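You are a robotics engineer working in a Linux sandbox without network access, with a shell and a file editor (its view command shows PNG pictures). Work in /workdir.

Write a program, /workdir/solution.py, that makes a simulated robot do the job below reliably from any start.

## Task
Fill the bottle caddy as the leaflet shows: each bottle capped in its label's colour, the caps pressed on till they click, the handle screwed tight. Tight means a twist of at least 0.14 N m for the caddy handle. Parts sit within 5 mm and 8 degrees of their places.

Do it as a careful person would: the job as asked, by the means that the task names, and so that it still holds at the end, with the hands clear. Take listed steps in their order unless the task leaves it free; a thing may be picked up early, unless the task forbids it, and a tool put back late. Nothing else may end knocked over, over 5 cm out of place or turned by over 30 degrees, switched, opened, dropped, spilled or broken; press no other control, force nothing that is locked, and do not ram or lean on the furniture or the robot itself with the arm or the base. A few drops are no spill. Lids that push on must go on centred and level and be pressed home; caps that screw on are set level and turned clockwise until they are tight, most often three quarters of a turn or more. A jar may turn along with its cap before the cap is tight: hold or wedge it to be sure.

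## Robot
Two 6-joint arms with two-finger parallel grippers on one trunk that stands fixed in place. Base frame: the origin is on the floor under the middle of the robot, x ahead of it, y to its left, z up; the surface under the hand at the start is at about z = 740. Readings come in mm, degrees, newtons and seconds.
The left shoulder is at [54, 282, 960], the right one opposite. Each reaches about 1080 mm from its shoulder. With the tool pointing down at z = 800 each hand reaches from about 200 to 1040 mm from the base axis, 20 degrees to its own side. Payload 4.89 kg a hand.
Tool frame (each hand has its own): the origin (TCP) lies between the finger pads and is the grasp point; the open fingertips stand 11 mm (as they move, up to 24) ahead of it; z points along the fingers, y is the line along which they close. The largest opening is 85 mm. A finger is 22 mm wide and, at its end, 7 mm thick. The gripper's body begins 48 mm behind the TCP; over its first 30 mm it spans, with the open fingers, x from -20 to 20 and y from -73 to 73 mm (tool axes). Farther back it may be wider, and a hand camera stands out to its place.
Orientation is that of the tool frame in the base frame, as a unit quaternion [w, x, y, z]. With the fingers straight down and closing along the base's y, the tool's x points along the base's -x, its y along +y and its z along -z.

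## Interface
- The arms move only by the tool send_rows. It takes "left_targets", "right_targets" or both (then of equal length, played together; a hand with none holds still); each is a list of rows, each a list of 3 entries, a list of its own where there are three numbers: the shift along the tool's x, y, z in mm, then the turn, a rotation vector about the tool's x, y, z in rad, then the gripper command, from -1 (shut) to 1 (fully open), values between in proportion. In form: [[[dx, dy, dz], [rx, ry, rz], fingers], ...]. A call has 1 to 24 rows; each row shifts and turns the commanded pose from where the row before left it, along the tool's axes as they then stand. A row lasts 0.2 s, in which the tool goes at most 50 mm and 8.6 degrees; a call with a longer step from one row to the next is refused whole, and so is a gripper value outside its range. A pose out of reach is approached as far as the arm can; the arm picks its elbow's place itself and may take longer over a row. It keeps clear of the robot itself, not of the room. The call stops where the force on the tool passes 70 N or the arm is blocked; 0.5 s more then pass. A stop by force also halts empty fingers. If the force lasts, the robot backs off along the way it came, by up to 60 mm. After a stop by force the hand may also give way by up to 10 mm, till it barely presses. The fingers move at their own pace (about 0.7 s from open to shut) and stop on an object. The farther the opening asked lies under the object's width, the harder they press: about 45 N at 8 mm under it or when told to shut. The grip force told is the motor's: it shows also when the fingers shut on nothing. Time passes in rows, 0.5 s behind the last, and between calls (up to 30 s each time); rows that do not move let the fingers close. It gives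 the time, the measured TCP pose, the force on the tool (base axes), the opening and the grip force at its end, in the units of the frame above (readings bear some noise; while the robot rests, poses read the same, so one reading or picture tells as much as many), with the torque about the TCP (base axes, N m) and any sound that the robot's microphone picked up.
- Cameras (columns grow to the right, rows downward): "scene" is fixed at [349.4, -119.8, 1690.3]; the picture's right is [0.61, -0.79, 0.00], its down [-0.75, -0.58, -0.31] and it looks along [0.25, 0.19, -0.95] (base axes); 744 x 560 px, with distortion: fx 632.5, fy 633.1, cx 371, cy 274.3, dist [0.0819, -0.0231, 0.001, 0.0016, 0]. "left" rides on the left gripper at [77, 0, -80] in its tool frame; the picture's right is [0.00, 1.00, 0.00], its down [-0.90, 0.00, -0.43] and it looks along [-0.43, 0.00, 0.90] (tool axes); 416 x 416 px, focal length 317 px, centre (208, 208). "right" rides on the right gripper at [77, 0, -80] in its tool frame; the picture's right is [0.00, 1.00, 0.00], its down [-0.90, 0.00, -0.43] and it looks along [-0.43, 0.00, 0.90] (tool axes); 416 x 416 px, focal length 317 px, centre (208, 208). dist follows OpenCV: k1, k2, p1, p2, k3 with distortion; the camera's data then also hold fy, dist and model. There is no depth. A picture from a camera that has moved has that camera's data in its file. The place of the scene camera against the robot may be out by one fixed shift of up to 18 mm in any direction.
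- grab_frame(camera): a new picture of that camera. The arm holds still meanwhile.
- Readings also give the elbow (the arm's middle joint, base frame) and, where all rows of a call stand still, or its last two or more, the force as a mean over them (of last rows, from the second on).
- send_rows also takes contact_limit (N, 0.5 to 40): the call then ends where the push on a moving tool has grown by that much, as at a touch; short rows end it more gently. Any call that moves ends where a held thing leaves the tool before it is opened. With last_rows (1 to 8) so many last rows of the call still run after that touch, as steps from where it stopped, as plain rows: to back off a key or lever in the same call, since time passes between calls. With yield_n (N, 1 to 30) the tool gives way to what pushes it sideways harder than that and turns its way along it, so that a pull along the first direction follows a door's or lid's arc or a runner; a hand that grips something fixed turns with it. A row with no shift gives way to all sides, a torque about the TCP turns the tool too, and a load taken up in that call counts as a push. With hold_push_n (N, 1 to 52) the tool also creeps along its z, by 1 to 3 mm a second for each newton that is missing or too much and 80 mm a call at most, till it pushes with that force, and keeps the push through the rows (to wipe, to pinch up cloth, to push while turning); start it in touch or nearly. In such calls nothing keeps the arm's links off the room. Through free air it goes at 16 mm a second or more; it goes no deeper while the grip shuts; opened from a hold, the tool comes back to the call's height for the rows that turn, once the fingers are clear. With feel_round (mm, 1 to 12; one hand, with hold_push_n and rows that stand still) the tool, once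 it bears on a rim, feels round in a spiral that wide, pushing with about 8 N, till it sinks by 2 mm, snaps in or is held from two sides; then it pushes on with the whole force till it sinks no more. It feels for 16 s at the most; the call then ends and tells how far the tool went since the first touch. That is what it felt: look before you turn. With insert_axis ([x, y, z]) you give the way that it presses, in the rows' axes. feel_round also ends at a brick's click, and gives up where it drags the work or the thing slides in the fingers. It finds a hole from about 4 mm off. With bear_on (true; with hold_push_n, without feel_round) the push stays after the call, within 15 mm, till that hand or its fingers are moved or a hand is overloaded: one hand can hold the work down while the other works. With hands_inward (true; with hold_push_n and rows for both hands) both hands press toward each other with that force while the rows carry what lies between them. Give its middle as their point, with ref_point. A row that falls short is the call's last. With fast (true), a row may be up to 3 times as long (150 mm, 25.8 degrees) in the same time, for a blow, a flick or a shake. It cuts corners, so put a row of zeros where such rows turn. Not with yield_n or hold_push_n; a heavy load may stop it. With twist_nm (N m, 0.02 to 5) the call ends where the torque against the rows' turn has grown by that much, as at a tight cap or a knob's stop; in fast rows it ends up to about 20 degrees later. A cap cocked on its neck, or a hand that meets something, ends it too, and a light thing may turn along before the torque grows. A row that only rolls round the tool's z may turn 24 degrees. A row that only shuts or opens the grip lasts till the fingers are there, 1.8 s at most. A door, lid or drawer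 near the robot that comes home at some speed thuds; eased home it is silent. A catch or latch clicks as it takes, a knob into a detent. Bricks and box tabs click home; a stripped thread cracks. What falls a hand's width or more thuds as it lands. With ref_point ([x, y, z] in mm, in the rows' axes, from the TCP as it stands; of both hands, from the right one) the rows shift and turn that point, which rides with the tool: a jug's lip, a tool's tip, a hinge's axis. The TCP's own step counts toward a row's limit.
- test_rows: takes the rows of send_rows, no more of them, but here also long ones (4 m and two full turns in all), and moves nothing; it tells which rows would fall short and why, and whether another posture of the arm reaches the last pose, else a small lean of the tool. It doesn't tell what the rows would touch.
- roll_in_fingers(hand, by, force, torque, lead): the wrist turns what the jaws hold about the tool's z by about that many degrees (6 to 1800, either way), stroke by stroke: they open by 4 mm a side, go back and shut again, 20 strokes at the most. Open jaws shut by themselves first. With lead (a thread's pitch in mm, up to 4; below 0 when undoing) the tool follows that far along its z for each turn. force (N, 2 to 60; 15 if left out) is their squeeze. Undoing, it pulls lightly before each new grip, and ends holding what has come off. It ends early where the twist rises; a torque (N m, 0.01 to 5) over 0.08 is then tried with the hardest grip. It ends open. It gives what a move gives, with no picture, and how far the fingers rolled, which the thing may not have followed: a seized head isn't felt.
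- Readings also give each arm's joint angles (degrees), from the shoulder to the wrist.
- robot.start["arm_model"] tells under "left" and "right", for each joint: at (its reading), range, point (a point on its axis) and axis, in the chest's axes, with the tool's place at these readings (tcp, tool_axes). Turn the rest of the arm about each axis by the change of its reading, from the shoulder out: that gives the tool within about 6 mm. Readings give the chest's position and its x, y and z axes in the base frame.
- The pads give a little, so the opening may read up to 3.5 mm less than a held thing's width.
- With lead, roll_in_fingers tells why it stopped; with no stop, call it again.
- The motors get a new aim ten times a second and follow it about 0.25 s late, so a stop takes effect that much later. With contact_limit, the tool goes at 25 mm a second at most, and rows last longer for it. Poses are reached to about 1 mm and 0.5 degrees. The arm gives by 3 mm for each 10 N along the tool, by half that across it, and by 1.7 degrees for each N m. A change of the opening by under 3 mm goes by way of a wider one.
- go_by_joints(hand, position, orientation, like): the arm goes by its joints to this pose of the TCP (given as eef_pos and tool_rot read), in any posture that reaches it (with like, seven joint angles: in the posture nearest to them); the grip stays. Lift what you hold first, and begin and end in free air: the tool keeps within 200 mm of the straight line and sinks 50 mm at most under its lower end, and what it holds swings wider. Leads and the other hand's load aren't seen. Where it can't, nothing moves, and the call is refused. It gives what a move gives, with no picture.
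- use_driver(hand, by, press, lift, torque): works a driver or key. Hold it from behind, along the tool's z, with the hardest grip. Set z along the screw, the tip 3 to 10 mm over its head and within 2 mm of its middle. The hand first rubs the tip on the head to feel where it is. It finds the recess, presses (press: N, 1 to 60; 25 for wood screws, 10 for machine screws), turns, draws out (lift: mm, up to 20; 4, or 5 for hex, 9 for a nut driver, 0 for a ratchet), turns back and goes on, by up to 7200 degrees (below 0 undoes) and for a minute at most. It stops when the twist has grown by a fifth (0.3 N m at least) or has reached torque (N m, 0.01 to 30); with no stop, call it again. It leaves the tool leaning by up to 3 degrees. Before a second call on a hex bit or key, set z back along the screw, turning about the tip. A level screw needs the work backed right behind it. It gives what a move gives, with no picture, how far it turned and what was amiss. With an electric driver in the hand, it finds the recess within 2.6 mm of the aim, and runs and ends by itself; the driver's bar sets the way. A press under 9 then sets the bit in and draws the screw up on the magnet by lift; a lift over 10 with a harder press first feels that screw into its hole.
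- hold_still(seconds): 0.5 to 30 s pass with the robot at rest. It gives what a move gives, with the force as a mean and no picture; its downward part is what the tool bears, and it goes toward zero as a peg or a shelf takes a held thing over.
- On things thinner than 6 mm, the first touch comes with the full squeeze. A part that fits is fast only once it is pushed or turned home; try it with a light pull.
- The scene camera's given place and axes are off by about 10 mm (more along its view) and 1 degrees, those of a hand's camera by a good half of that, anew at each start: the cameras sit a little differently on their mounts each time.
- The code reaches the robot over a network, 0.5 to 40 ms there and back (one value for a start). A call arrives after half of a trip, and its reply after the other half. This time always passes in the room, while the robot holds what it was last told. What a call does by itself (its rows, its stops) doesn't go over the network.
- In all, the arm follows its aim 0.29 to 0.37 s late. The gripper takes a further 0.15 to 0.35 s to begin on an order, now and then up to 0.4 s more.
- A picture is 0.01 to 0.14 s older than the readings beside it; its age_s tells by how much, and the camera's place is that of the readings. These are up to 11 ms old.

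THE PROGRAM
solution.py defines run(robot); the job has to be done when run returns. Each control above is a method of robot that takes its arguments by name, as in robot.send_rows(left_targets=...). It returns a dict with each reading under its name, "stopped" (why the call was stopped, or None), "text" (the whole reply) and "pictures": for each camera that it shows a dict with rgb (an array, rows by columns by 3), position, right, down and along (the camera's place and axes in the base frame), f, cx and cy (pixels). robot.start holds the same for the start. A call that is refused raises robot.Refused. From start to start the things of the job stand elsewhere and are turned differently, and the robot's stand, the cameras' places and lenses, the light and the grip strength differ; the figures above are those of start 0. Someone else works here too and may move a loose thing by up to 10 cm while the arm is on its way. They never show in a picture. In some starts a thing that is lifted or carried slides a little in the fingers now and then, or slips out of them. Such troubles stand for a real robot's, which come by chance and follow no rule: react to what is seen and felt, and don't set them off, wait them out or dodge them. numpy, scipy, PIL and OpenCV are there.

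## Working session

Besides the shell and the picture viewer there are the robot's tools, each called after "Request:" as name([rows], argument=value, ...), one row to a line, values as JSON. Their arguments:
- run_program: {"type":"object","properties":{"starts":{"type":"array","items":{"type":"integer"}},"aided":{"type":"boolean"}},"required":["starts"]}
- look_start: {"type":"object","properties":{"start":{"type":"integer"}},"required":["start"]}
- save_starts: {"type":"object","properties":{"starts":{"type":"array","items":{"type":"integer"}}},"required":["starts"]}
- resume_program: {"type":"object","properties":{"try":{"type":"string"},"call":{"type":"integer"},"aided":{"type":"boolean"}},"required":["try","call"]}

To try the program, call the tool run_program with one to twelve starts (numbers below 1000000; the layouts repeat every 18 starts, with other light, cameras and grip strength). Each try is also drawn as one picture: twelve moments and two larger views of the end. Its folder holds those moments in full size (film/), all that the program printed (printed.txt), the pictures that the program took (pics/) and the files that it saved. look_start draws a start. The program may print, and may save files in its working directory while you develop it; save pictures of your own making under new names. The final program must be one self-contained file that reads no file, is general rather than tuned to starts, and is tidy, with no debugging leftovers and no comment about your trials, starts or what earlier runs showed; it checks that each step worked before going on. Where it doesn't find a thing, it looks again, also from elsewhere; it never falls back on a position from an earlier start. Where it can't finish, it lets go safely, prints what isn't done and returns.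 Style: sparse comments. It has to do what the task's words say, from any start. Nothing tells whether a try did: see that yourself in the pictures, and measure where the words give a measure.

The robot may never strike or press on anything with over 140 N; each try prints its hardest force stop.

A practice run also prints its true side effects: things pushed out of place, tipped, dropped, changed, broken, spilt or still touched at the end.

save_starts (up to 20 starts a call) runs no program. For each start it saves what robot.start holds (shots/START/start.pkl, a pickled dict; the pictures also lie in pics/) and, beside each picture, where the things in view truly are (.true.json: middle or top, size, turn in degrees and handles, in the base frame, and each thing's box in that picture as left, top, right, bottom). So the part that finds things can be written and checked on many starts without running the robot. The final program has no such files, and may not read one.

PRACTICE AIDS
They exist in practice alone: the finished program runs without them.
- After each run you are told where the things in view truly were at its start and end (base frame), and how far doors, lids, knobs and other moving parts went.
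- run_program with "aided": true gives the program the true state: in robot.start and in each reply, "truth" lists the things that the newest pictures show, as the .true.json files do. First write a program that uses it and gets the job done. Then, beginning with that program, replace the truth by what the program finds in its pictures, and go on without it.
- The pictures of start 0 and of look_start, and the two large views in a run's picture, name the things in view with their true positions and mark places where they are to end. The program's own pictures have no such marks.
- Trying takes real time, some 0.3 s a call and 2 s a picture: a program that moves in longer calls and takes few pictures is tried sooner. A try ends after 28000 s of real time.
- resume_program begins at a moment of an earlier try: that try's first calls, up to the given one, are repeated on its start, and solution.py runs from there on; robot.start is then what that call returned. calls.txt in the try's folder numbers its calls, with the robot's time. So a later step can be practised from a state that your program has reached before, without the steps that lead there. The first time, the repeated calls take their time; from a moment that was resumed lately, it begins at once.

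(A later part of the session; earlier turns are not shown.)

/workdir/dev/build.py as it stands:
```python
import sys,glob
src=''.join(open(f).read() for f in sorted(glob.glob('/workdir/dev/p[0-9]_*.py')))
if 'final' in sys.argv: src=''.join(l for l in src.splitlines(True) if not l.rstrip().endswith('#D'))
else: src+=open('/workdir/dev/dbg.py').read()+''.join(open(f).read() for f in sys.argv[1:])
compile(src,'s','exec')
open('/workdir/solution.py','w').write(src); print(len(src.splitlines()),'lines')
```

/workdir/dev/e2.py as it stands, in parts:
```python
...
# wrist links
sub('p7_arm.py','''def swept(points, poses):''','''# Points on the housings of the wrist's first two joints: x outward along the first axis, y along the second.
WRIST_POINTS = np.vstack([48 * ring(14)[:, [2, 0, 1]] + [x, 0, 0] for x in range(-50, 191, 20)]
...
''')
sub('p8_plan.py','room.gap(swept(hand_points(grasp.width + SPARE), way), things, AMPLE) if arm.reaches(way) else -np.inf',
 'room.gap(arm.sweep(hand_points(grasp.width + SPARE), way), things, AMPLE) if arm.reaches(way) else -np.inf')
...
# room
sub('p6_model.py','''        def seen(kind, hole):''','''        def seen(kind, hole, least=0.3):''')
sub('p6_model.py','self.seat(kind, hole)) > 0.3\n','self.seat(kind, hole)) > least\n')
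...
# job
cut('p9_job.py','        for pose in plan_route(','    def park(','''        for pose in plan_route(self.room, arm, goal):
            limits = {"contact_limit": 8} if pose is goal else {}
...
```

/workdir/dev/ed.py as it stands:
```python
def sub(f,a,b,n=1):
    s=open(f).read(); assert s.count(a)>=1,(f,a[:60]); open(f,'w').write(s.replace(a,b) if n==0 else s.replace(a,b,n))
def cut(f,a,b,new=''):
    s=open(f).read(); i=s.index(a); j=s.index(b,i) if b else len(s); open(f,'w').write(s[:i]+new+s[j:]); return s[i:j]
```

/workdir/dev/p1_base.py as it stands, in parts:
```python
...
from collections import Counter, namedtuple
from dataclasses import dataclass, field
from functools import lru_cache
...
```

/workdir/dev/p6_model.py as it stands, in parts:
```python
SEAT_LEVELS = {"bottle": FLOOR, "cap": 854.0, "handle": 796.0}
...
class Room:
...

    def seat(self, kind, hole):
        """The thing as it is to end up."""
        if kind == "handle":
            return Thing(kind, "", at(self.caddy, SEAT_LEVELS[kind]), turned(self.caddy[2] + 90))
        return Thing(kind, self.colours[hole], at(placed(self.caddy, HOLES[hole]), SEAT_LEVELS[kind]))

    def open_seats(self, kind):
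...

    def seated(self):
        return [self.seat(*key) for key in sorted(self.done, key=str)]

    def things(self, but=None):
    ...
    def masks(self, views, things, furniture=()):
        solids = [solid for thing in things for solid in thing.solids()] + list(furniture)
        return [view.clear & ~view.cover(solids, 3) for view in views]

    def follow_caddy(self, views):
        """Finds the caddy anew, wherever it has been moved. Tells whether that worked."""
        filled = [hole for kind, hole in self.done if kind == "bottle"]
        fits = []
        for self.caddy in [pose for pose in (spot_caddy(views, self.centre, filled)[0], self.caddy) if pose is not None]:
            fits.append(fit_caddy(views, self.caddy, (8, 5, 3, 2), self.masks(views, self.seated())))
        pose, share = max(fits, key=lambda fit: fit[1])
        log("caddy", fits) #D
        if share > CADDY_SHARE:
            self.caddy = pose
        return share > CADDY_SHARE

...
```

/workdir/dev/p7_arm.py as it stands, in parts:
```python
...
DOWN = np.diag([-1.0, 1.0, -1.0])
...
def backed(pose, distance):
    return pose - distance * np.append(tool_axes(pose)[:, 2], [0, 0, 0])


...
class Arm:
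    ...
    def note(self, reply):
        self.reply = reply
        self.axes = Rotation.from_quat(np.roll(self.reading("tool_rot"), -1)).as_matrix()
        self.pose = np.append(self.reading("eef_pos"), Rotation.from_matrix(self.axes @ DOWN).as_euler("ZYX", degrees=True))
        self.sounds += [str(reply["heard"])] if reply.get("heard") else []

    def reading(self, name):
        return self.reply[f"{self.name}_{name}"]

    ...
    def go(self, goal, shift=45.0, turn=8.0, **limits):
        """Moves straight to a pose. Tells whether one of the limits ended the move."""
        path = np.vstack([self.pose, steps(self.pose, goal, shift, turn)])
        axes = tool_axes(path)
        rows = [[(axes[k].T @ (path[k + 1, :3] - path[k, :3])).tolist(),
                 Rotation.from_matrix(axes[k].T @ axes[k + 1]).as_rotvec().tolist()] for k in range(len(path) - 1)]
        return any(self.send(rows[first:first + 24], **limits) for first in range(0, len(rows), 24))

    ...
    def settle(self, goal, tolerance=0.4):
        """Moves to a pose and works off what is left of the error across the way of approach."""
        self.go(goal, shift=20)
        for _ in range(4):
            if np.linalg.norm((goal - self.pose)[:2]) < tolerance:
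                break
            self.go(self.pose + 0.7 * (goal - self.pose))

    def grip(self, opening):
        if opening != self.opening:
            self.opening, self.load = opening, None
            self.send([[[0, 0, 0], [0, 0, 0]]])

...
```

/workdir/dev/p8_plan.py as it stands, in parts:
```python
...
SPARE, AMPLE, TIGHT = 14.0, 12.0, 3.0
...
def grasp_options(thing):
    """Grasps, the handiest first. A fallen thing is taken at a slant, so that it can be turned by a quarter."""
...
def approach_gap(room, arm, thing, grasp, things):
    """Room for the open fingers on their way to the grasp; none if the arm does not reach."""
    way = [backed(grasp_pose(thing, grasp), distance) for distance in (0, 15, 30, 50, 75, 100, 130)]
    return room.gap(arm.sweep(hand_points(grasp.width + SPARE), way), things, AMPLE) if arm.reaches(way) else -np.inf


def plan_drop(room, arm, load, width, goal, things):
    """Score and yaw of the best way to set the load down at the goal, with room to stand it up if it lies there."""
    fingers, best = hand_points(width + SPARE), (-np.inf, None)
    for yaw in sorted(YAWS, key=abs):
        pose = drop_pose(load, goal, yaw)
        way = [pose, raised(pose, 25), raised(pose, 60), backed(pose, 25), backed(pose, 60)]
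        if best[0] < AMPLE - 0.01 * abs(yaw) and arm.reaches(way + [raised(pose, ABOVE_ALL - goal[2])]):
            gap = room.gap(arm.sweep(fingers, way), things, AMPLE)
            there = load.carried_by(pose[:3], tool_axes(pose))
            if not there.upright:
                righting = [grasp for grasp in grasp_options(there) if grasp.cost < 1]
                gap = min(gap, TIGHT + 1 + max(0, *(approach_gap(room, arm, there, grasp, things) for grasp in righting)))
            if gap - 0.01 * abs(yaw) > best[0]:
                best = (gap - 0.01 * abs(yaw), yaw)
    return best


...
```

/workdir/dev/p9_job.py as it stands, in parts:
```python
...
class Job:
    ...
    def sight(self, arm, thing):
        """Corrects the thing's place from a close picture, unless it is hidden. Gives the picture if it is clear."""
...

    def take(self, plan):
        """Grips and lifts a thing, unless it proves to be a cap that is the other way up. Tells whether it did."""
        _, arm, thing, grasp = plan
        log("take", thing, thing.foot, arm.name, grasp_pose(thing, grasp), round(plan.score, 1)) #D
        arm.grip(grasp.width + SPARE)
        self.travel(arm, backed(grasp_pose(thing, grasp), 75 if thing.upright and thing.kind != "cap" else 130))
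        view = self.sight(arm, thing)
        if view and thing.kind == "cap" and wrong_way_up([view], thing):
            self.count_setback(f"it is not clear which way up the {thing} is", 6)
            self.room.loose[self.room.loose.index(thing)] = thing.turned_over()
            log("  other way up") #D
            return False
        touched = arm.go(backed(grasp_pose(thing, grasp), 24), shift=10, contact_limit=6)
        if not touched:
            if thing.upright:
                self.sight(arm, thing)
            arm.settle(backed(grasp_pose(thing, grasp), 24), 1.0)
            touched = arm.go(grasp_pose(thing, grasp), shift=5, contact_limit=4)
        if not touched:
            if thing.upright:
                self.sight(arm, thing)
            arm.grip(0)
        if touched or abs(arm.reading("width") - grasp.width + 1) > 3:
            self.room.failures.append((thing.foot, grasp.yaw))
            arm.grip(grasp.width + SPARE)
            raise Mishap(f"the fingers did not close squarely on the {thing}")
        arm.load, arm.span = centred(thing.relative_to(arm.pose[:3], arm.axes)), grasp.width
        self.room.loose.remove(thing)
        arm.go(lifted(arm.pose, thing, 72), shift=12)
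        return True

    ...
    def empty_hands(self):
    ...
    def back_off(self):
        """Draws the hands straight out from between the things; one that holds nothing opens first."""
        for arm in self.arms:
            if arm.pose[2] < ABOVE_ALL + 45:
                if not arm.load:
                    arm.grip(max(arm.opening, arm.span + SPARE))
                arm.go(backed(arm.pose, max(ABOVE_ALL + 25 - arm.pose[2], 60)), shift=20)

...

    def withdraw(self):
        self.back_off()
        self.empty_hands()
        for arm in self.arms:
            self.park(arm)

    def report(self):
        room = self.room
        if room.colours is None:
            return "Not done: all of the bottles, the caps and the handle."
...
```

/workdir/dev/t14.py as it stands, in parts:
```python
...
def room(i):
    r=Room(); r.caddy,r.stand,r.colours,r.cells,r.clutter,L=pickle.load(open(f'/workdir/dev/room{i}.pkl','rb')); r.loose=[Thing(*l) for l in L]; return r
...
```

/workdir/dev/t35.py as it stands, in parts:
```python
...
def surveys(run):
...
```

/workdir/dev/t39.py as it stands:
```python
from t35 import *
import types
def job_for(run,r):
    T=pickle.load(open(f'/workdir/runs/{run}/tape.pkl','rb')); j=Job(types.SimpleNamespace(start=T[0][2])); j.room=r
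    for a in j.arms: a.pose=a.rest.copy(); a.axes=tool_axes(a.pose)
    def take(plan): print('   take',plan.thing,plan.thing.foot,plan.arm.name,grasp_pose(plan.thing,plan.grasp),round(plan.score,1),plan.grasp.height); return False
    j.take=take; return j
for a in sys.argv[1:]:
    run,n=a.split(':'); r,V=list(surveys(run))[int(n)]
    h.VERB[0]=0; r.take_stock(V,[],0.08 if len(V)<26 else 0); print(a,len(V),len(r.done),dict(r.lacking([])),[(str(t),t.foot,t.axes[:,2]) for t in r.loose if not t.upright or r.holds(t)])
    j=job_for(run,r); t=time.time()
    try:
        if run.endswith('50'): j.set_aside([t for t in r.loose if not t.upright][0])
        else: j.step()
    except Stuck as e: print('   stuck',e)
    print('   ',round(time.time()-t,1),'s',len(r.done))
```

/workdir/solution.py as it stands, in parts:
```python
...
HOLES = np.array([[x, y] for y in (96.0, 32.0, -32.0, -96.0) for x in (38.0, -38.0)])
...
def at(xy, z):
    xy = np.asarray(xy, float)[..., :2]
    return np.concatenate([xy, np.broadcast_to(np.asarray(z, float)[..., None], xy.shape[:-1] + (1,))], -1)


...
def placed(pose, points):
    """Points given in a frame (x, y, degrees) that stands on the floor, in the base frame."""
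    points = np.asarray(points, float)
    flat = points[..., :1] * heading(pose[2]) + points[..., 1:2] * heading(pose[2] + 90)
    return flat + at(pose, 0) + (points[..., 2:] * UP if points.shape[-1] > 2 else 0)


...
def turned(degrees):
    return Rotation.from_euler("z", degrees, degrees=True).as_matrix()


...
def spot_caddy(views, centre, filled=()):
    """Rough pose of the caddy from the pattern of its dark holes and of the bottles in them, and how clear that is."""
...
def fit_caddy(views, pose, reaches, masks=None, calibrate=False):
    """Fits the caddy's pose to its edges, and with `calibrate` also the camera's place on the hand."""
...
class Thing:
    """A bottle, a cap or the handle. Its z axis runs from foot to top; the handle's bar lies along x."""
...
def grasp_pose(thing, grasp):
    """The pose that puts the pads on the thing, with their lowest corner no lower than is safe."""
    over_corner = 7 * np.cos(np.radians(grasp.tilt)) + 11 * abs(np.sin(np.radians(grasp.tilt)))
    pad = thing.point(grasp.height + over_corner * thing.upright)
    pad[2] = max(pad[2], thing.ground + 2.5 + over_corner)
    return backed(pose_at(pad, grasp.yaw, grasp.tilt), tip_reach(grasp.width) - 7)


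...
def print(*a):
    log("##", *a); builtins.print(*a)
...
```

```bash
cd /workdir/dev; mkdir -p old019; cp p?_*.py old019/; python3 - <<'E'
from ed import *
sub('p6_model.py','''        fits = []
        for self.caddy in [pose for pose in (spot_caddy(views, self.centre, filled)[0], self.caddy) if pose is not None]:
            fits.append(fit_caddy(views, self.caddy, (8, 5, 3, 2), self.masks(views, self.seated())))
''','''        guesses = [pose for pose in (spot_caddy(views, self.centre, filled)[0], self.caddy) if pose is not None]
        fits = [fit_caddy(views, pose, (8, 5, 3, 2), self.masks(views, self.seated(pose))) for pose in guesses]
''')
sub('p6_model.py','''    def seat(self, kind, hole):
        """The thing as it is to end up."""
        if kind == "handle":
            return Thing(kind, "", at(self.caddy, SEAT_LEVELS[kind]), turned(self.caddy[2] + 90))
        return Thing(kind, self.colours[hole], at(placed(self.caddy, HOLES[hole]), SEAT_LEVELS[kind]))
''','''    def seat(self, kind, hole, caddy=None):
        """The thing as it is to end up."""
        caddy = self.caddy if caddy is None else caddy
        if kind == "handle":
            return Thing(kind, "", at(caddy, SEAT_LEVELS[kind]), turned(caddy[2] + 90))
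        return Thing(kind, self.colours[hole], at(placed(caddy, HOLES[hole]), SEAT_LEVELS[kind]))
''')
sub('p6_model.py','''    def seated(self):
        return [self.seat(*key) for key in sorted(self.done, key=str)]
''','''    def seated(self, caddy=None):
        return [self.seat(kind, hole, caddy) for kind, hole in sorted(self.done, key=str)]
''')
sub('p7_arm.py','''        self.pose = np.append(self.reading("eef_pos"), Rotation.from_matrix(self.axes @ DOWN).as_euler("ZYX", degrees=True))
''','''        angles = Rotation.from_matrix(self.axes @ DOWN).as_euler("ZYX", degrees=True)
        self.pose = np.append(self.reading("eef_pos"), angles)
''')
cut('p9_job.py','''        touched = arm.go(backed(grasp_pose(thing, grasp), 24), shift=10, contact_limit=6)
''','''            self.room.failures.append((thing.foot, grasp.yaw))''','''        if not self.close_on(arm, thing, grasp):
''')
sub('p9_job.py','''    def take(self, plan):
''','''    def close_on(self, arm, thing, grasp):
        """Feels its way down round the thing and shuts the fingers. Tells whether they hold it squarely."""
        if arm.go(backed(grasp_pose(thing, grasp), 24), shift=10, contact_limit=6):
            return False
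        if thing.upright:
            self.sight(arm, thing)
        arm.settle(backed(grasp_pose(thing, grasp), 24), 1.0)
        if arm.go(grasp_pose(thing, grasp), shift=5, contact_limit=4):
            return False
        if thing.upright:
            self.sight(arm, thing)
        arm.grip(0)
        return abs(arm.reading("width") - grasp.width + 1) <= 3

    def take(self, plan):
''')
E
python3 build.py final; awk 'length>120{print FILENAME":"FNR": "$0}' ../solution.py; python3 -m pyflakes ../solution.py 2>&1 | head; python3 - <<'E'
import ast,re
src=open('/workdir/solution.py').read(); t=ast.parse(src)
names=[n.name for n in ast.walk(t) if isinstance(n,(ast.FunctionDef,ast.ClassDef))]
for n in t.body:
    if isinstance(n,ast.Assign):
        names+=[x.id for x in ast.walk(n.targets[0]) if isinstance(x,ast.Name)]
for n in names:
    if len(re.findall(r'\b'+n+r'\b',src))<2: print('unused',n)
for f in ast.walk(t):
    if isinstance(f,ast.FunctionDef):
        used={x.id for x in ast.walk(f) if isinstance(x,ast.Name)}
        for a in f.args.args:
            if a.arg not in used and a.arg not in('self','_'): print('unused arg',f.name,a.arg)
E
grep -n "def take" -A22 ../solution.py | sed -n 22,60p
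```

```text
1488 lines
../solution.py:1053:                 gap = min(gap, TIGHT + 1 + max(0, *(approach_gap(room, arm, there, grasp, things) for grasp in righting)))
python3.13: No module named pyflakes
unused run
unused __str__
759-                self.loose.append(thing)
760-
--
1232:    def take(self, plan):
1233-        """Grips and lifts a thing, unless it proves to be a cap that is the other way up. Tells whether it did."""
1234-        _, arm, thing, grasp = plan
1235-        arm.grip(grasp.width + SPARE)
1236-        self.travel(arm, backed(grasp_pose(thing, grasp), 75 if thing.upright and thing.kind != "cap" else 130))
1237-        view = self.sight(arm, thing)
1238-        if view and thing.kind == "cap" and wrong_way_up([view], thing):
1239-            self.count_setback(f"it is not clear which way up the {thing} is", 6)
1240-            self.room.loose[self.room.loose.index(thing)] = thing.turned_over()
1241-            return False
1242-        if not self.close_on(arm, thing, grasp):
1243-            self.room.failures.append((thing.foot, grasp.yaw))
1244-            arm.grip(grasp.width + SPARE)
1245-            raise Mishap(f"the fingers did not close squarely on the {thing}")
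1246-        arm.load, arm.span = centred(thing.relative_to(arm.pose[:3], arm.axes)), grasp.width
1247-        self.room.loose.remove(thing)
1248-        arm.go(lifted(arm.pose, thing, 72), shift=12)
1249-        return True
1250-
1251-    def carry(self, arm, goal, height):
1252-        """Brings the load over the goal, the right way up. Gives the hand's yaw."""
1253-        yaw = plan_drop(self.room, arm, arm.load, arm.span, goal, self.room.things())[1]
1254-        if yaw is None:
```

```bash
cd /workdir/dev; python3 - <<'E'
from ed import *
sub('p8_plan.py','''                righting = [grasp for grasp in grasp_options(there) if grasp.cost < 1]
                gap = min(gap, TIGHT + 1 + max(0, *(approach_gap(room, arm, there, grasp, things) for grasp in righting)))
''','''                righting = [grasp for grasp in grasp_options(there) if grasp.cost < 1]
                later = max(approach_gap(room, arm, there, grasp, things) for grasp in righting)
                gap = min(gap, TIGHT + 1 + max(later, 0))
''')
sub('p9_job.py','''    def withdraw(self):
        self.back_off()
        self.empty_hands()
        for arm in self.arms:
''','''    def withdraw(self):
        """Puts down whatever is still held and takes the hands clear."""
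        for _ in range(4):
            self.back_off()
            with suppress(Mishap):
                self.empty_hands()
                break
        for arm in self.arms:
''')
sub('p1_base.py','from dataclasses import','from contextlib import suppress\nfrom dataclasses import')
E
python3 build.py; timeout 300 python3 t39.py 018_start63:1 018_start49:1; python3 - <<'E'
exec(open('/workdir/dev/t35.py').read().split("if __name__")[0])
for run in ('017_start52',):
    for r,V in list(surveys(run))[:2]:
        c=r.caddy.copy(); r.caddy=r.centre.copy(); print(r.follow_caddy(V), r.caddy, c)
E
```

```text
1546 lines
018_start63:1 40 0 {} [('handle', array([ 484.63, -222.53,  748.6 ]), array([-0.42, -0.91, -0.01]))]
   take green bottle [465.63 129.47 740.  ] left [465.63 129.47 871.65   0.     0.     0.  ] 12.0 108
    0.5 s 0
018_start49:1 14 5 {} [('red bottle', array([647.77,  22.21, 816.  ]), array([ 0.97,  0.24, -0.01]))]
   take green bottle [671.58  73.9  748.  ] right [669.26  73.9  880.95   0.    -8.     0.  ] 10.4 108
    1.3 s 2
True [660.08  19.92  -0.01] [660.1  19.9  -0. ]
True [667.73 -21.61   0.19] [667.7 -21.6   0.2]
```

Request:
run_program(starts=[118,120,115,117,108,111,112,113,114,124])

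```text
start 118: the program ran to its end; ended at 734 s after 521 calls; force stops 0; side effects: none; picture: runs/019_start118/film.png
truly, at the start (base frame, mm): bottle caddy middle [624.0, 70.0, 775.0], turned -93.0 degrees; small vinegar bottle middle [493.0, 228.0, 801.0], turned 137.0 degrees; small vinegar bottle middle [593.0, -192.0, 801.0], turned -137.0 degrees; small soy sauce bottle middle [681.0, -129.0, 801.0], turned -12.0 degrees; small soy sauce bottle middle [641.0, 296.0, 801.0], turned 88.0 degrees; small fish sauce bottle middle [514.0, 360.0, 801.0], turned -106.0 degrees; small fish sauce bottle middle [491.0, -18.0, 801.0], turned 41.0 degrees; small cooking oil bottle middle [707.0, 292.0, 801.0], turned -165.0 degrees; small cooking oil bottle middle [754.0, -229.0, 801.0], turned -129.0 degrees; bottle cap middle [469.0, 90.0, 749.0], turned 155.0 degrees; bottle cap middle [698.0, 373.0, 749.0], turned 41.0 degrees; bottle cap middle [368.0, 21.0, 749.0], turned 78.0 degrees; bottle cap middle [529.0, -109.0, 749.0], turned 107.0 degrees; bottle cap middle [388.0, 95.0, 749.0], turned -102.0 degrees; bottle cap middle [342.0, 238.0, 749.0], turned -13.0 degrees; bottle cap middle [475.0, 157.0, 749.0], turned 165.0 degrees
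truly, at the end (base frame, mm): bottle caddy middle [624.0, 70.0, 775.0], turned -93.0 degrees; small vinegar bottle middle [666.0, 165.0, 809.0], turned 137.0 degrees; small vinegar bottle middle [590.0, 169.0, 809.0], turned -137.0 degrees; small soy sauce bottle middle [588.0, 105.0, 809.0], turned -12.0 degrees; small soy sauce bottle middle [663.0, 99.0, 809.0], turned 89.0 degrees; small fish sauce bottle middle [659.0, 37.0, 809.0], turned -106.0 degrees; small fish sauce bottle middle [585.0, 39.0, 809.0], turned 42.0 degrees; small cooking oil bottle middle [657.0, -27.0, 809.0], turned -164.0 degrees; small cooking oil bottle middle [581.0, -24.0, 809.0], turned -129.0 degrees; bottle cap middle [590.0, 169.0, 863.0], turned 155.0 degrees; bottle cap middle [666.0, 165.0, 863.0], turned 86.0 degrees; bottle cap middle [663.0, 99.0, 863.0], turned 77.0 degrees; bottle cap middle [588.0, 105.0, 863.0], turned 78.0 degrees; bottle cap middle [585.0, 39.0, 863.0], turned -102.0 degrees; bottle cap middle [659.0, 37.0, 863.0], turned -13.0 degrees; bottle cap middle [581.0, -24.0, 863.0], turned 165.0 degrees
The caddy is filled, capped and has its handle.

start 120: the program ran to its end; ended at 910 s after 602 calls; force stops 0; side effects: none; picture: runs/019_start120/film.png
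truly, at the start (base frame, mm): bottle caddy middle [710.0, 120.0, 775.0], turned -90.0 degrees; small vinegar bottle middle [611.0, 354.0, 801.0], turned 99.0 degrees; small vinegar bottle middle [770.0, -59.0, 801.0], turned 4.0 degrees; small soy sauce bottle middle [698.0, -88.0, 801.0], turned 68.0 degrees; small soy sauce bottle middle [803.0, 332.0, 801.0], turned 129.0 degrees; small fish sauce bottle middle [879.0, 408.0, 801.0], turned 46.0 degrees; small fish sauce bottle middle [428.0, -79.0, 801.0], turned -159.0 degrees; small cooking oil bottle middle [445.0, 307.0, 801.0], turned 21.0 degrees; small cooking oil bottle middle [833.0, -157.0, 801.0], turned -95.0 degrees; bottle cap middle [833.0, 102.0, 749.0], turned -50.0 degrees; bottle cap middle [506.0, 426.0, 749.0], turned 130.0 degrees; bottle cap middle [523.0, -60.0, 749.0], turned -152.0 degrees; bottle cap middle [542.0, 237.0, 749.0], turned -148.0 degrees; bottle cap middle [536.0, -136.0, 749.0], turned 176.0 degrees; bottle cap middle [548.0, 150.0, 749.0], turned -4.0 degrees; bottle cap middle [568.0, 5.0, 749.0], turned -71.0 degrees
truly, at the end (base frame, mm): bottle caddy middle [710.0, 120.0, 775.0], turned -90.0 degrees; small vinegar bottle middle [747.0, 216.0, 809.0], turned 98.0 degrees; small vinegar bottle middle [671.0, 215.0, 809.0], turned 4.0 degrees; small soy sauce bottle middle [673.0, 153.0, 809.0], turned 68.0 degrees; small soy sauce bottle middle [746.0, 153.0, 809.0], turned 129.0 degrees; small fish sauce bottle middle [747.0, 87.0, 809.0], turned 46.0 degrees; small fish sauce bottle middle [671.0, 89.0, 809.0], turned -159.0 degrees; small cooking oil bottle middle [747.0, 25.0, 809.0], turned 21.0 degrees; small cooking oil bottle middle [672.0, 22.0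, 809.0], turned -95.0 degrees; bottle cap middle [671.0, 215.0, 863.0], turned -92.0 degrees; bottle cap middle [747.0, 216.0, 863.0], turned -171.0 degrees; bottle cap middle [673.0, 153.0, 863.0], turned -152.0 degrees; bottle cap middle [746.0, 153.0, 863.0], turned -147.0 degrees; bottle cap middle [671.0, 89.0, 863.0], turned 176.0 degrees; bottle cap middle [747.0, 87.0, 863.0], turned -3.0 degrees; bottle cap middle [672.0, 22.0, 863.0], turned -71.0 degrees
Looking again: the blue cap is no longer where it was.
The caddy is filled, capped and has its handle.

start 115: the program ran to its end; ended at 909 s after 620 calls; force stops 0; side effects: none; picture: runs/019_start115/film.png
truly, at the start (base frame, mm): bottle caddy middle [609.0, -34.0, 775.0], turned -90.0 degrees; small vinegar bottle middle [344.0, 95.0, 801.0], turned 99.0 degrees; small vinegar bottle middle [692.0, -249.0, 801.0], turned -3.0 degrees; small soy sauce bottle middle [817.0, -312.0, 801.0], turned -121.0 degrees; small soy sauce bottle middle [569.0, 219.0, 801.0], turned -141.0 degrees; small fish sauce bottle middle [661.0, 163.0, 801.0], turned -77.0 degrees; small fish sauce bottle middle [471.0, -80.0, 801.0], turned 86.0 degrees; small cooking oil bottle middle [425.0, 281.0, 801.0], turned 170.0 degrees; small cooking oil bottle middle [528.0, -216.0, 801.0], turned -9.0 degrees; bottle cap middle [461.0, 101.0, 749.0], turned 96.0 degrees; bottle cap middle [705.0, 257.0, 749.0], turned -43.0 degrees; bottle cap middle [378.0, -13.0, 749.0], turned 127.0 degrees; bottle cap middle [438.0, -12.0, 749.0], turned 30.0 degrees; bottle cap middle [633.0, -217.0, 749.0], turned -96.0 degrees; bottle cap middle [508.0, 136.0, 749.0], turned -94.0 degrees; bottle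 cap middle [725.0, -29.0, 749.0], turned 101.0 degrees
truly, at the end (base frame, mm): bottle caddy middle [609.0, -34.0, 775.0], turned -90.0 degrees; small vinegar bottle middle [571.0, 60.0, 809.0], turned 100.0 degrees; small vinegar bottle middle [646.0, 62.0, 809.0], turned -6.0 degrees; small soy sauce bottle middle [569.0, -1.0, 809.0], turned -166.0 degrees; small soy sauce bottle middle [647.0, -2.0, 809.0], turned -140.0 degrees; small fish sauce bottle middle [647.0, -66.0, 809.0], turned -77.0 degrees; small fish sauce bottle middle [570.0, -65.0, 809.0], turned 86.0 degrees; small cooking oil bottle middle [571.0, -131.0, 809.0], turned 169.0 degrees; small cooking oil bottle middle [647.0, -129.0, 809.0], turned -8.0 degrees; bottle cap middle [571.0, 60.0, 863.0], turned 97.0 degrees; bottle cap middle [646.0, 62.0, 863.0], turned -42.0 degrees; bottle cap middle [647.0, -2.0, 863.0], turned 127.0 degrees; bottle cap middle [569.0, -1.0, 863.0], turned 34.0 degrees; bottle cap middle [570.0, -65.0, 863.0], turned -172.0 degrees; bottle cap middle [647.0, -66.0, 863.0], turned -79.0 degrees; bottle cap middle [647.0, -129.0, 863.0], turned 103.0 degrees
Looking again: the red cap slipped out of the fingers.
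Looking again: the blue cap slipped out of the fingers.
The caddy is filled, capped and has its handle.

start 117: the program ran to its end; ended at 863 s after 542 calls; force stops 0; side effects: none; picture: runs/019_start117/film.png
truly, at the start (base frame, mm): bottle caddy middle [619.0, 109.0, 775.0], turned -91.0 degrees; small vinegar bottle middle [466.0, 130.0, 801.0], turned 127.0 degrees; small vinegar bottle middle [383.0, -132.0, 801.0], turned 152.0 degrees; small soy sauce bottle middle [687.0, -159.0, 801.0], turned -16.0 degrees; small soy sauce bottle middle [520.0, 366.0, 801.0], turned 150.0 degrees; small fish sauce bottle middle [359.0, 340.0, 801.0], turned 76.0 degrees; small fish sauce bottle middle [448.0, -8.0, 801.0], turned 103.0 degrees; small cooking oil bottle middle [793.0, 368.0, 801.0], turned -73.0 degrees; small cooking oil bottle middle [641.0, -89.0, 801.0], turned 177.0 degrees; bottle cap middle [671.0, 295.0, 749.0], turned -13.0 degrees; bottle cap middle [594.0, 326.0, 749.0], turned 30.0 degrees; bottle cap middle [462.0, 212.0, 749.0], turned -23.0 degrees; bottle cap middle [858.0, -200.0, 749.0], turned 45.0 degrees; bottle cap middle [379.0, -199.0, 749.0], turned -48.0 degrees; bottle cap middle [467.0, 49.0, 749.0], turned -88.0 degrees; bottle cap middle [341.0, 119.0, 749.0], turned 22.0 degrees
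truly, at the end (base frame, mm): bottle caddy middle [619.0, 109.0, 775.0], turned -91.0 degrees; small vinegar bottle middle [658.0, 203.0, 809.0], turned 128.0 degrees; small vinegar bottle middle [584.0, 206.0, 809.0], turned 152.0 degrees; small soy sauce bottle middle [583.0, 141.0, 809.0], turned -16.0 degrees; small soy sauce bottle middle [657.0, 140.0, 809.0], turned 149.0 degrees; small fish sauce bottle middle [658.0, 77.0, 809.0], turned 77.0 degrees; small fish sauce bottle middle [581.0, 78.0, 809.0], turned 103.0 degrees; small cooking oil bottle middle [655.0, 11.0, 809.0], turned -74.0 degrees; small cooking oil bottle middle [580.0, 13.0, 809.0], turned 177.0 degrees; bottle cap middle [584.0, 206.0, 863.0], turned 64.0 degrees; bottle cap middle [658.0, 203.0, 863.0], turned 31.0 degrees; bottle cap middle [657.0, 140.0, 863.0], turned -24.0 degrees; bottle cap middle [583.0, 141.0, 863.0], turned -14.0 degrees; bottle cap middle [658.0, 77.0, 863.0], turned -48.0 degrees; bottle cap middle [581.0, 78.0, 863.0], turned -87.0 degrees; bottle cap middle [580.0, 13.0, 863.0], turned 22.0 degrees
Looking again: the fingers did not close squarely on the handle.
Looking again: the fingers did not close squarely on the handle.
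Looking again: the fingers did not close squarely on the handle.
Stopped: the fingers did not close squarely on the handle.
Not done: handle.

start 108: the program ran to its end; ended at 780 s after 544 calls; force stops 0; side effects: none; picture: runs/019_start108/film.png
truly, at the start (base frame, mm): bottle caddy middle [680.0, -6.0, 775.0], turned -93.0 degrees; small vinegar bottle middle [634.0, 174.0, 801.0], turned 166.0 degrees; small vinegar bottle middle [700.0, -313.0, 801.0], turned 92.0 degrees; small soy sauce bottle middle [605.0, -210.0, 801.0], turned 110.0 degrees; small soy sauce bottle middle [589.0, 278.0, 801.0], turned -104.0 degrees; small fish sauce bottle middle [669.0, 259.0, 801.0], turned 99.0 degrees; small fish sauce bottle middle [391.0, -52.0, 801.0], turned 166.0 degrees; small cooking oil bottle middle [408.0, 55.0, 801.0], turned 58.0 degrees; small cooking oil bottle middle [702.0, -204.0, 801.0], turned -124.0 degrees; bottle cap middle [496.0, 283.0, 749.0], turned -119.0 degrees; bottle cap middle [529.0, -105.0, 749.0], turned 157.0 degrees; bottle cap middle [516.0, 128.0, 749.0], turned 172.0 degrees; bottle cap middle [537.0, 11.0, 749.0], turned 9.0 degrees; bottle cap middle [495.0, -163.0, 749.0], turned -73.0 degrees; bottle cap middle [558.0, 211.0, 749.0], turned 161.0 degrees; bottle cap middle [508.0, -55.0, 749.0], turned -95.0 degrees
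truly, at the end (base frame, mm): bottle caddy middle [680.0, -6.0, 775.0], turned -93.0 degrees; small vinegar bottle middle [646.0, 92.0, 809.0], turned 166.0 degrees; small vinegar bottle middle [723.0, 87.0, 809.0], turned 92.0 degrees; small soy sauce bottle middle [643.0, 27.0, 809.0], turned 110.0 degrees; small soy sauce bottle middle [720.0, 24.0, 809.0], turned -104.0 degrees; small fish sauce bottle middle [717.0, -39.0, 809.0], turned 98.0 degrees; small fish sauce bottle middle [640.0, -35.0, 809.0], turned 165.0 degrees; small cooking oil bottle middle [636.0, -100.0, 809.0], turned 58.0 degrees; small cooking oil bottle middle [713.0, -104.0, 809.0], turned -125.0 degrees; bottle cap middle [723.0, 87.0, 863.0], turned -60.0 degrees; bottle cap middle [646.0, 92.0, 863.0], turned -174.0 degrees; bottle cap middle [720.0, 24.0, 863.0], turned 177.0 degrees; bottle cap middle [643.0, 27.0, 863.0], turned 9.0 degrees; bottle cap middle [640.0, -35.0, 863.0], turned -73.0 degrees; bottle cap middle [717.0, -39.0, 863.0], turned 161.0 degrees; bottle cap middle [636.0, -100.0, 863.0], turned -95.0 degrees
Looking again: the yellow bottle slipped out of the fingers.
The caddy is filled, capped and has its handle.

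start 111: the program ran to its end; ended at 876 s after 620 calls; force stops 0; side effects: none; picture: runs/019_start111/film.png
truly, at the start (base frame, mm): bottle caddy middle [622.0, 74.0, 775.0], turned -91.0 degrees; small vinegar bottle middle [568.0, 395.0, 801.0], turned 83.0 degrees; small vinegar bottle middle [781.0, -242.0, 801.0], turned -86.0 degrees; small soy sauce bottle middle [698.0, -109.0, 801.0], turned -27.0 degrees; small soy sauce bottle middle [645.0, 345.0, 801.0], turned 118.0 degrees; small fish sauce bottle middle [650.0, 265.0, 801.0], turned 28.0 degrees; small fish sauce bottle middle [354.0, -55.0, 801.0], turned 61.0 degrees; small cooking oil bottle middle [576.0, 299.0, 801.0], turned 79.0 degrees; small cooking oil bottle middle [452.0, -59.0, 801.0], turned -65.0 degrees; bottle cap middle [398.0, -188.0, 749.0], turned -137.0 degrees; bottle cap middle [470.0, 316.0, 749.0], turned -143.0 degrees; bottle cap middle [315.0, 74.0, 749.0], turned -4.0 degrees; bottle cap middle [401.0, 220.0, 749.0], turned 163.0 degrees; bottle cap middle [686.0, -197.0, 749.0], turned 169.0 degrees; bottle cap middle [496.0, 141.0, 749.0], turned 155.0 degrees; bottle cap middle [390.0, 151.0, 749.0], turned -163.0 degrees
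truly, at the end (base frame, mm): bottle caddy middle [622.0, 75.0, 775.0], turned -91.0 degrees; small vinegar bottle middle [663.0, 168.0, 809.0], turned 83.0 degrees; small vinegar bottle middle [585.0, 171.0, 809.0], turned -86.0 degrees; small soy sauce bottle middle [584.0, 109.0, 809.0], turned -27.0 degrees; small soy sauce bottle middle [659.0, 106.0, 809.0], turned 118.0 degrees; small fish sauce bottle middle [659.0, 43.0, 809.0], turned 28.0 degrees; small fish sauce bottle middle [583.0, 42.0, 809.0], turned 61.0 degrees; small cooking oil bottle middle [659.0, -22.0, 809.0], turned 78.0 degrees; small cooking oil bottle middle [584.0, -19.0, 809.0], turned -65.0 degrees; bottle cap middle [585.0, 171.0, 863.0], turned -119.0 degrees; bottle cap middle [663.0, 168.0, 863.0], turned -144.0 degrees; bottle cap middle [584.0, 109.0, 863.0], turned -3.0 degrees; bottle cap middle [659.0, 106.0, 863.0], turned 163.0 degrees; bottle cap middle [583.0, 42.0, 863.0], turned 141.0 degrees; bottle cap middle [659.0, 43.0, 863.0], turned 153.0 degrees; bottle cap middle [659.0, -22.0, 863.0], turned -163.0 degrees
Looking again: the green cap is no longer where it was.
The caddy is filled, capped and has its handle.

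start 112: the program ran to its end; ended at 731 s after 500 calls; force stops 0; side effects: none; picture: runs/019_start112/film.png
truly, at the start (base frame, mm): bottle caddy middle [737.0, 10.0, 775.0], turned -87.0 degrees; small vinegar bottle middle [591.0, 104.0, 801.0], turned -38.0 degrees; small vinegar bottle middle [381.0, -135.0, 801.0], turned 44.0 degrees; small soy sauce bottle middle [755.0, -204.0, 801.0], turned -18.0 degrees; small soy sauce bottle middle [785.0, 254.0, 801.0], turned 135.0 degrees; small fish sauce bottle middle [637.0, 186.0, 801.0], turned 94.0 degrees; small fish sauce bottle middle [672.0, -199.0, 801.0], turned 20.0 degrees; small cooking oil bottle middle [480.0, 172.0, 801.0], turned 174.0 degrees; small cooking oil bottle middle [858.0, -288.0, 801.0], turned -39.0 degrees; bottle cap middle [535.0, -93.0, 749.0], turned 44.0 degrees; bottle cap middle [417.0, 131.0, 749.0], turned 141.0 degrees; bottle cap middle [855.0, 338.0, 749.0], turned -90.0 degrees; bottle cap middle [591.0, -29.0, 749.0], turned -66.0 degrees; bottle cap middle [494.0, 103.0, 749.0], turned 72.0 degrees; bottle cap middle [540.0, 29.0, 749.0], turned -49.0 degrees; bottle cap middle [501.0, 318.0, 749.0], turned 75.0 degrees
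truly, at the end (base frame, mm): bottle caddy middle [738.0, 10.0, 775.0], turned -87.0 degrees; small vinegar bottle middle [771.0, 107.0, 809.0], turned -38.0 degrees; small vinegar bottle middle [695.0, 104.0, 809.0], turned 44.0 degrees; small soy sauce bottle middle [697.0, 40.0, 809.0], turned -18.0 degrees; small soy sauce bottle middle [773.0, 45.0, 809.0], turned 135.0 degrees; small fish sauce bottle middle [700.0, -23.0, 809.0], turned 93.0 degrees; small fish sauce bottle middle [777.0, -21.0, 809.0], turned 20.0 degrees; small cooking oil bottle middle [703.0, -88.0, 809.0], turned 174.0 degrees; small cooking oil bottle middle [781.0, -85.0, 809.0], turned -39.0 degrees; bottle cap middle [695.0, 104.0, 863.0], turned 43.0 degrees; bottle cap middle [771.0, 107.0, 863.0], turned 141.0 degrees; bottle cap middle [773.0, 45.0, 863.0], turned -60.0 degrees; bottle cap middle [697.0, 40.0, 863.0], turned -66.0 degrees; bottle cap middle [777.0, -21.0, 863.0], turned 73.0 degrees; bottle cap middle [700.0, -23.0, 863.0], turned -49.0 degrees; bottle cap middle [781.0, -85.0, 863.0], turned 120.0 degrees
The caddy is filled, capped and has its handle.

start 113: the program ran to its end; ended at 761 s after 523 calls; force stops 0; side effects: none; picture: runs/019_start113/film.png
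truly, at the start (base frame, mm): bottle caddy middle [706.0, -73.0, 775.0], turned -79.0 degrees; small vinegar bottle middle [800.0, 228.0, 801.0], turned 136.0 degrees; small vinegar bottle middle [677.0, -344.0, 801.0], turned 0.0 degrees; small soy sauce bottle middle [550.0, -243.0, 801.0], turned 133.0 degrees; small soy sauce bottle middle [524.0, 36.0, 801.0], turned -97.0 degrees; small fish sauce bottle middle [570.0, 200.0, 801.0], turned 3.0 degrees; small fish sauce bottle middle [734.0, -273.0, 801.0], turned 35.0 degrees; small cooking oil bottle middle [704.0, 184.0, 801.0], turned 85.0 degrees; small cooking oil bottle middle [780.0, -353.0, 801.0], turned -15.0 degrees; bottle cap middle [567.0, 136.0, 749.0], turned -14.0 degrees; bottle cap middle [801.0, 141.0, 749.0], turned -126.0 degrees; bottle cap middle [503.0, 197.0, 749.0], turned -147.0 degrees; bottle cap middle [545.0, -109.0, 749.0], turned -150.0 degrees; bottle cap middle [883.0, -357.0, 749.0], turned 159.0 degrees; bottle cap middle [628.0, 147.0, 749.0], turned 35.0 degrees; bottle cap middle [497.0, -304.0, 749.0], turned 10.0 degrees
truly, at the end (base frame, mm): bottle caddy middle [706.0, -73.0, 775.0], turned -79.0 degrees; small vinegar bottle middle [649.0, 15.0, 809.0], turned 135.0 degrees; small vinegar bottle middle [725.0, 27.0, 809.0], turned 0.0 degrees; small soy sauce bottle middle [739.0, -33.0, 809.0], turned 133.0 degrees; small soy sauce bottle middle [662.0, -47.0, 809.0], turned -97.0 degrees; small fish sauce bottle middle [675.0, -110.0, 809.0], turned 3.0 degrees; small fish sauce bottle middle [748.0, -96.0, 809.0], turned 34.0 degrees; small cooking oil bottle middle [686.0, -173.0, 809.0], turned 85.0 degrees; small cooking oil bottle middle [763.0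, -159.0, 809.0], turned -16.0 degrees; bottle cap middle [649.0, 15.0, 863.0], turned -13.0 degrees; bottle cap middle [725.0, 27.0, 863.0], turned -126.0 degrees; bottle cap middle [739.0, -33.0, 863.0], turned -146.0 degrees; bottle cap middle [662.0, -47.0, 863.0], turned 136.0 degrees; bottle cap middle [675.0, -110.0, 863.0], turned 100.0 degrees; bottle cap middle [748.0, -96.0, 863.0], turned 35.0 degrees; bottle cap middle [763.0, -159.0, 863.0], turned 10.0 degrees
The caddy is filled, capped and has its handle.

start 114: the program ran to its end; ended at 783 s after 527 calls; force stops 0; side effects: none; picture: runs/019_start114/film.png
truly, at the start (base frame, mm): bottle caddy middle [741.0, 86.0, 775.0], turned -98.0 degrees; small vinegar bottle middle [881.0, 383.0, 801.0], turned 52.0 degrees; small vinegar bottle middle [676.0, -202.0, 801.0], turned 151.0 degrees; small soy sauce bottle middle [806.0, -103.0, 801.0], turned 45.0 degrees; small soy sauce bottle middle [574.0, 109.0, 801.0], turned 1.0 degrees; small fish sauce bottle middle [701.0, 350.0, 801.0], turned 155.0 degrees; small fish sauce bottle middle [712.0, -118.0, 801.0], turned 16.0 degrees; small cooking oil bottle middle [495.0, 362.0, 801.0], turned -163.0 degrees; small cooking oil bottle middle [860.0, -200.0, 801.0], turned -48.0 degrees; bottle cap middle [604.0, 205.0, 749.0], turned 174.0 degrees; bottle cap middle [428.0, 127.0, 749.0], turned -2.0 degrees; bottle cap middle [471.0, 262.0, 749.0], turned 79.0 degrees; bottle cap middle [570.0, -79.0, 749.0], turned 163.0 degrees; bottle cap middle [531.0, -27.0, 749.0], turned 162.0 degrees; bottle cap middle [538.0, 230.0, 749.0], turned 149.0 degrees; bottle cap middle [562.0, 38.0, 749.0], turned 124.0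 degrees
truly, at the end (base frame, mm): bottle caddy middle [741.0, 86.0, 775.0], turned -98.0 degrees; small vinegar bottle middle [794.0, 175.0, 809.0], turned 52.0 degrees; small vinegar bottle middle [717.0, 185.0, 809.0], turned 151.0 degrees; small soy sauce bottle middle [709.0, 122.0, 809.0], turned 45.0 degrees; small soy sauce bottle middle [783.0, 112.0, 809.0], turned 1.0 degrees; small fish sauce bottle middle [774.0, 50.0, 809.0], turned 155.0 degrees; small fish sauce bottle middle [698.0, 59.0, 809.0], turned 16.0 degrees; small cooking oil bottle middle [765.0, -14.0, 809.0], turned -162.0 degrees; small cooking oil bottle middle [691.0, -5.0, 809.0], turned -47.0 degrees; bottle cap middle [794.0, 175.0, 863.0], turned 174.0 degrees; bottle cap middle [717.0, 185.0, 863.0], turned -2.0 degrees; bottle cap middle [783.0, 112.0, 863.0], turned 78.0 degrees; bottle cap middle [709.0, 122.0, 863.0], turned 163.0 degrees; bottle cap middle [698.0, 59.0, 863.0], turned 162.0 degrees; bottle cap middle [774.0, 50.0, 863.0], turned 148.0 degrees; bottle cap middle [691.0, -5.0, 863.0], turned 124.0 degrees
The caddy is filled, capped and has its handle.

start 124: the program ran to its end; ended at 962 s after 603 calls; force stops 0; side effects: none; picture: runs/019_start124/film.png
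truly, at the start (base frame, mm): bottle caddy middle [660.0, 20.0, 775.0], turned -90.0 degrees; small vinegar bottle middle [620.0, 215.0, 801.0], turned 155.0 degrees; small vinegar bottle middle [413.0, -124.0, 801.0], turned 154.0 degrees; small soy sauce bottle middle [721.0, -200.0, 801.0], turned -23.0 degrees; small soy sauce bottle middle [499.0, 47.0, 801.0], turned -56.0 degrees; small fish sauce bottle middle [392.0, 41.0, 801.0], turned 21.0 degrees; small fish sauce bottle middle [648.0, -205.0, 801.0], turned 45.0 degrees; small cooking oil bottle middle [627.0, 315.0, 801.0], turned 161.0 degrees; small cooking oil bottle middle [824.0, -254.0, 801.0], turned 173.0 degrees; bottle cap middle [476.0, -138.0, 749.0], turned -143.0 degrees; bottle cap middle [720.0, 308.0, 749.0], turned 32.0 degrees; bottle cap middle [488.0, 285.0, 749.0], turned -158.0 degrees; bottle cap middle [626.0, -276.0, 749.0], turned -119.0 degrees; bottle cap middle [781.0, 96.0, 749.0], turned 87.0 degrees; bottle cap middle [548.0, 264.0, 749.0], turned -72.0 degrees; bottle cap middle [439.0, -39.0, 749.0], turned 20.0 degrees
truly, at the end (base frame, mm): bottle caddy middle [668.0, 50.0, 775.0], turned -90.0 degrees; small vinegar bottle middle [706.0, 145.0, 809.0], turned 155.0 degrees; small vinegar bottle middle [631.0, 147.0, 809.0], turned 154.0 degrees; small soy sauce bottle middle [705.0, 81.0, 809.0], turned -23.0 degrees; small soy sauce bottle middle [630.0, 81.0, 809.0], turned -55.0 degrees; small fish sauce bottle middle [630.0, 18.0, 809.0], turned 21.0 degrees; small fish sauce bottle middle [706.0, 19.0, 809.0], turned 45.0 degrees; small cooking oil bottle middle [705.0, -48.0, 809.0], turned 161.0 degrees; small cooking oil bottle middle [628.0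, -47.0, 809.0], turned 158.0 degrees; bottle cap middle [631.0, 147.0, 863.0], turned -144.0 degrees; bottle cap middle [706.0, 145.0, 863.0], turned 32.0 degrees; bottle cap middle [705.0, 81.0, 863.0], turned -158.0 degrees; bottle cap middle [630.0, 81.0, 863.0], turned -29.0 degrees; bottle cap middle [630.0, 18.0, 863.0], turned 88.0 degrees; bottle cap middle [706.0, 19.0, 863.0], turned -73.0 degrees; bottle cap middle [628.0, -47.0, 863.0], turned 19.0 degrees
Looking again: the caddy is no longer where it was.
The caddy is filled, capped and has its handle.
```

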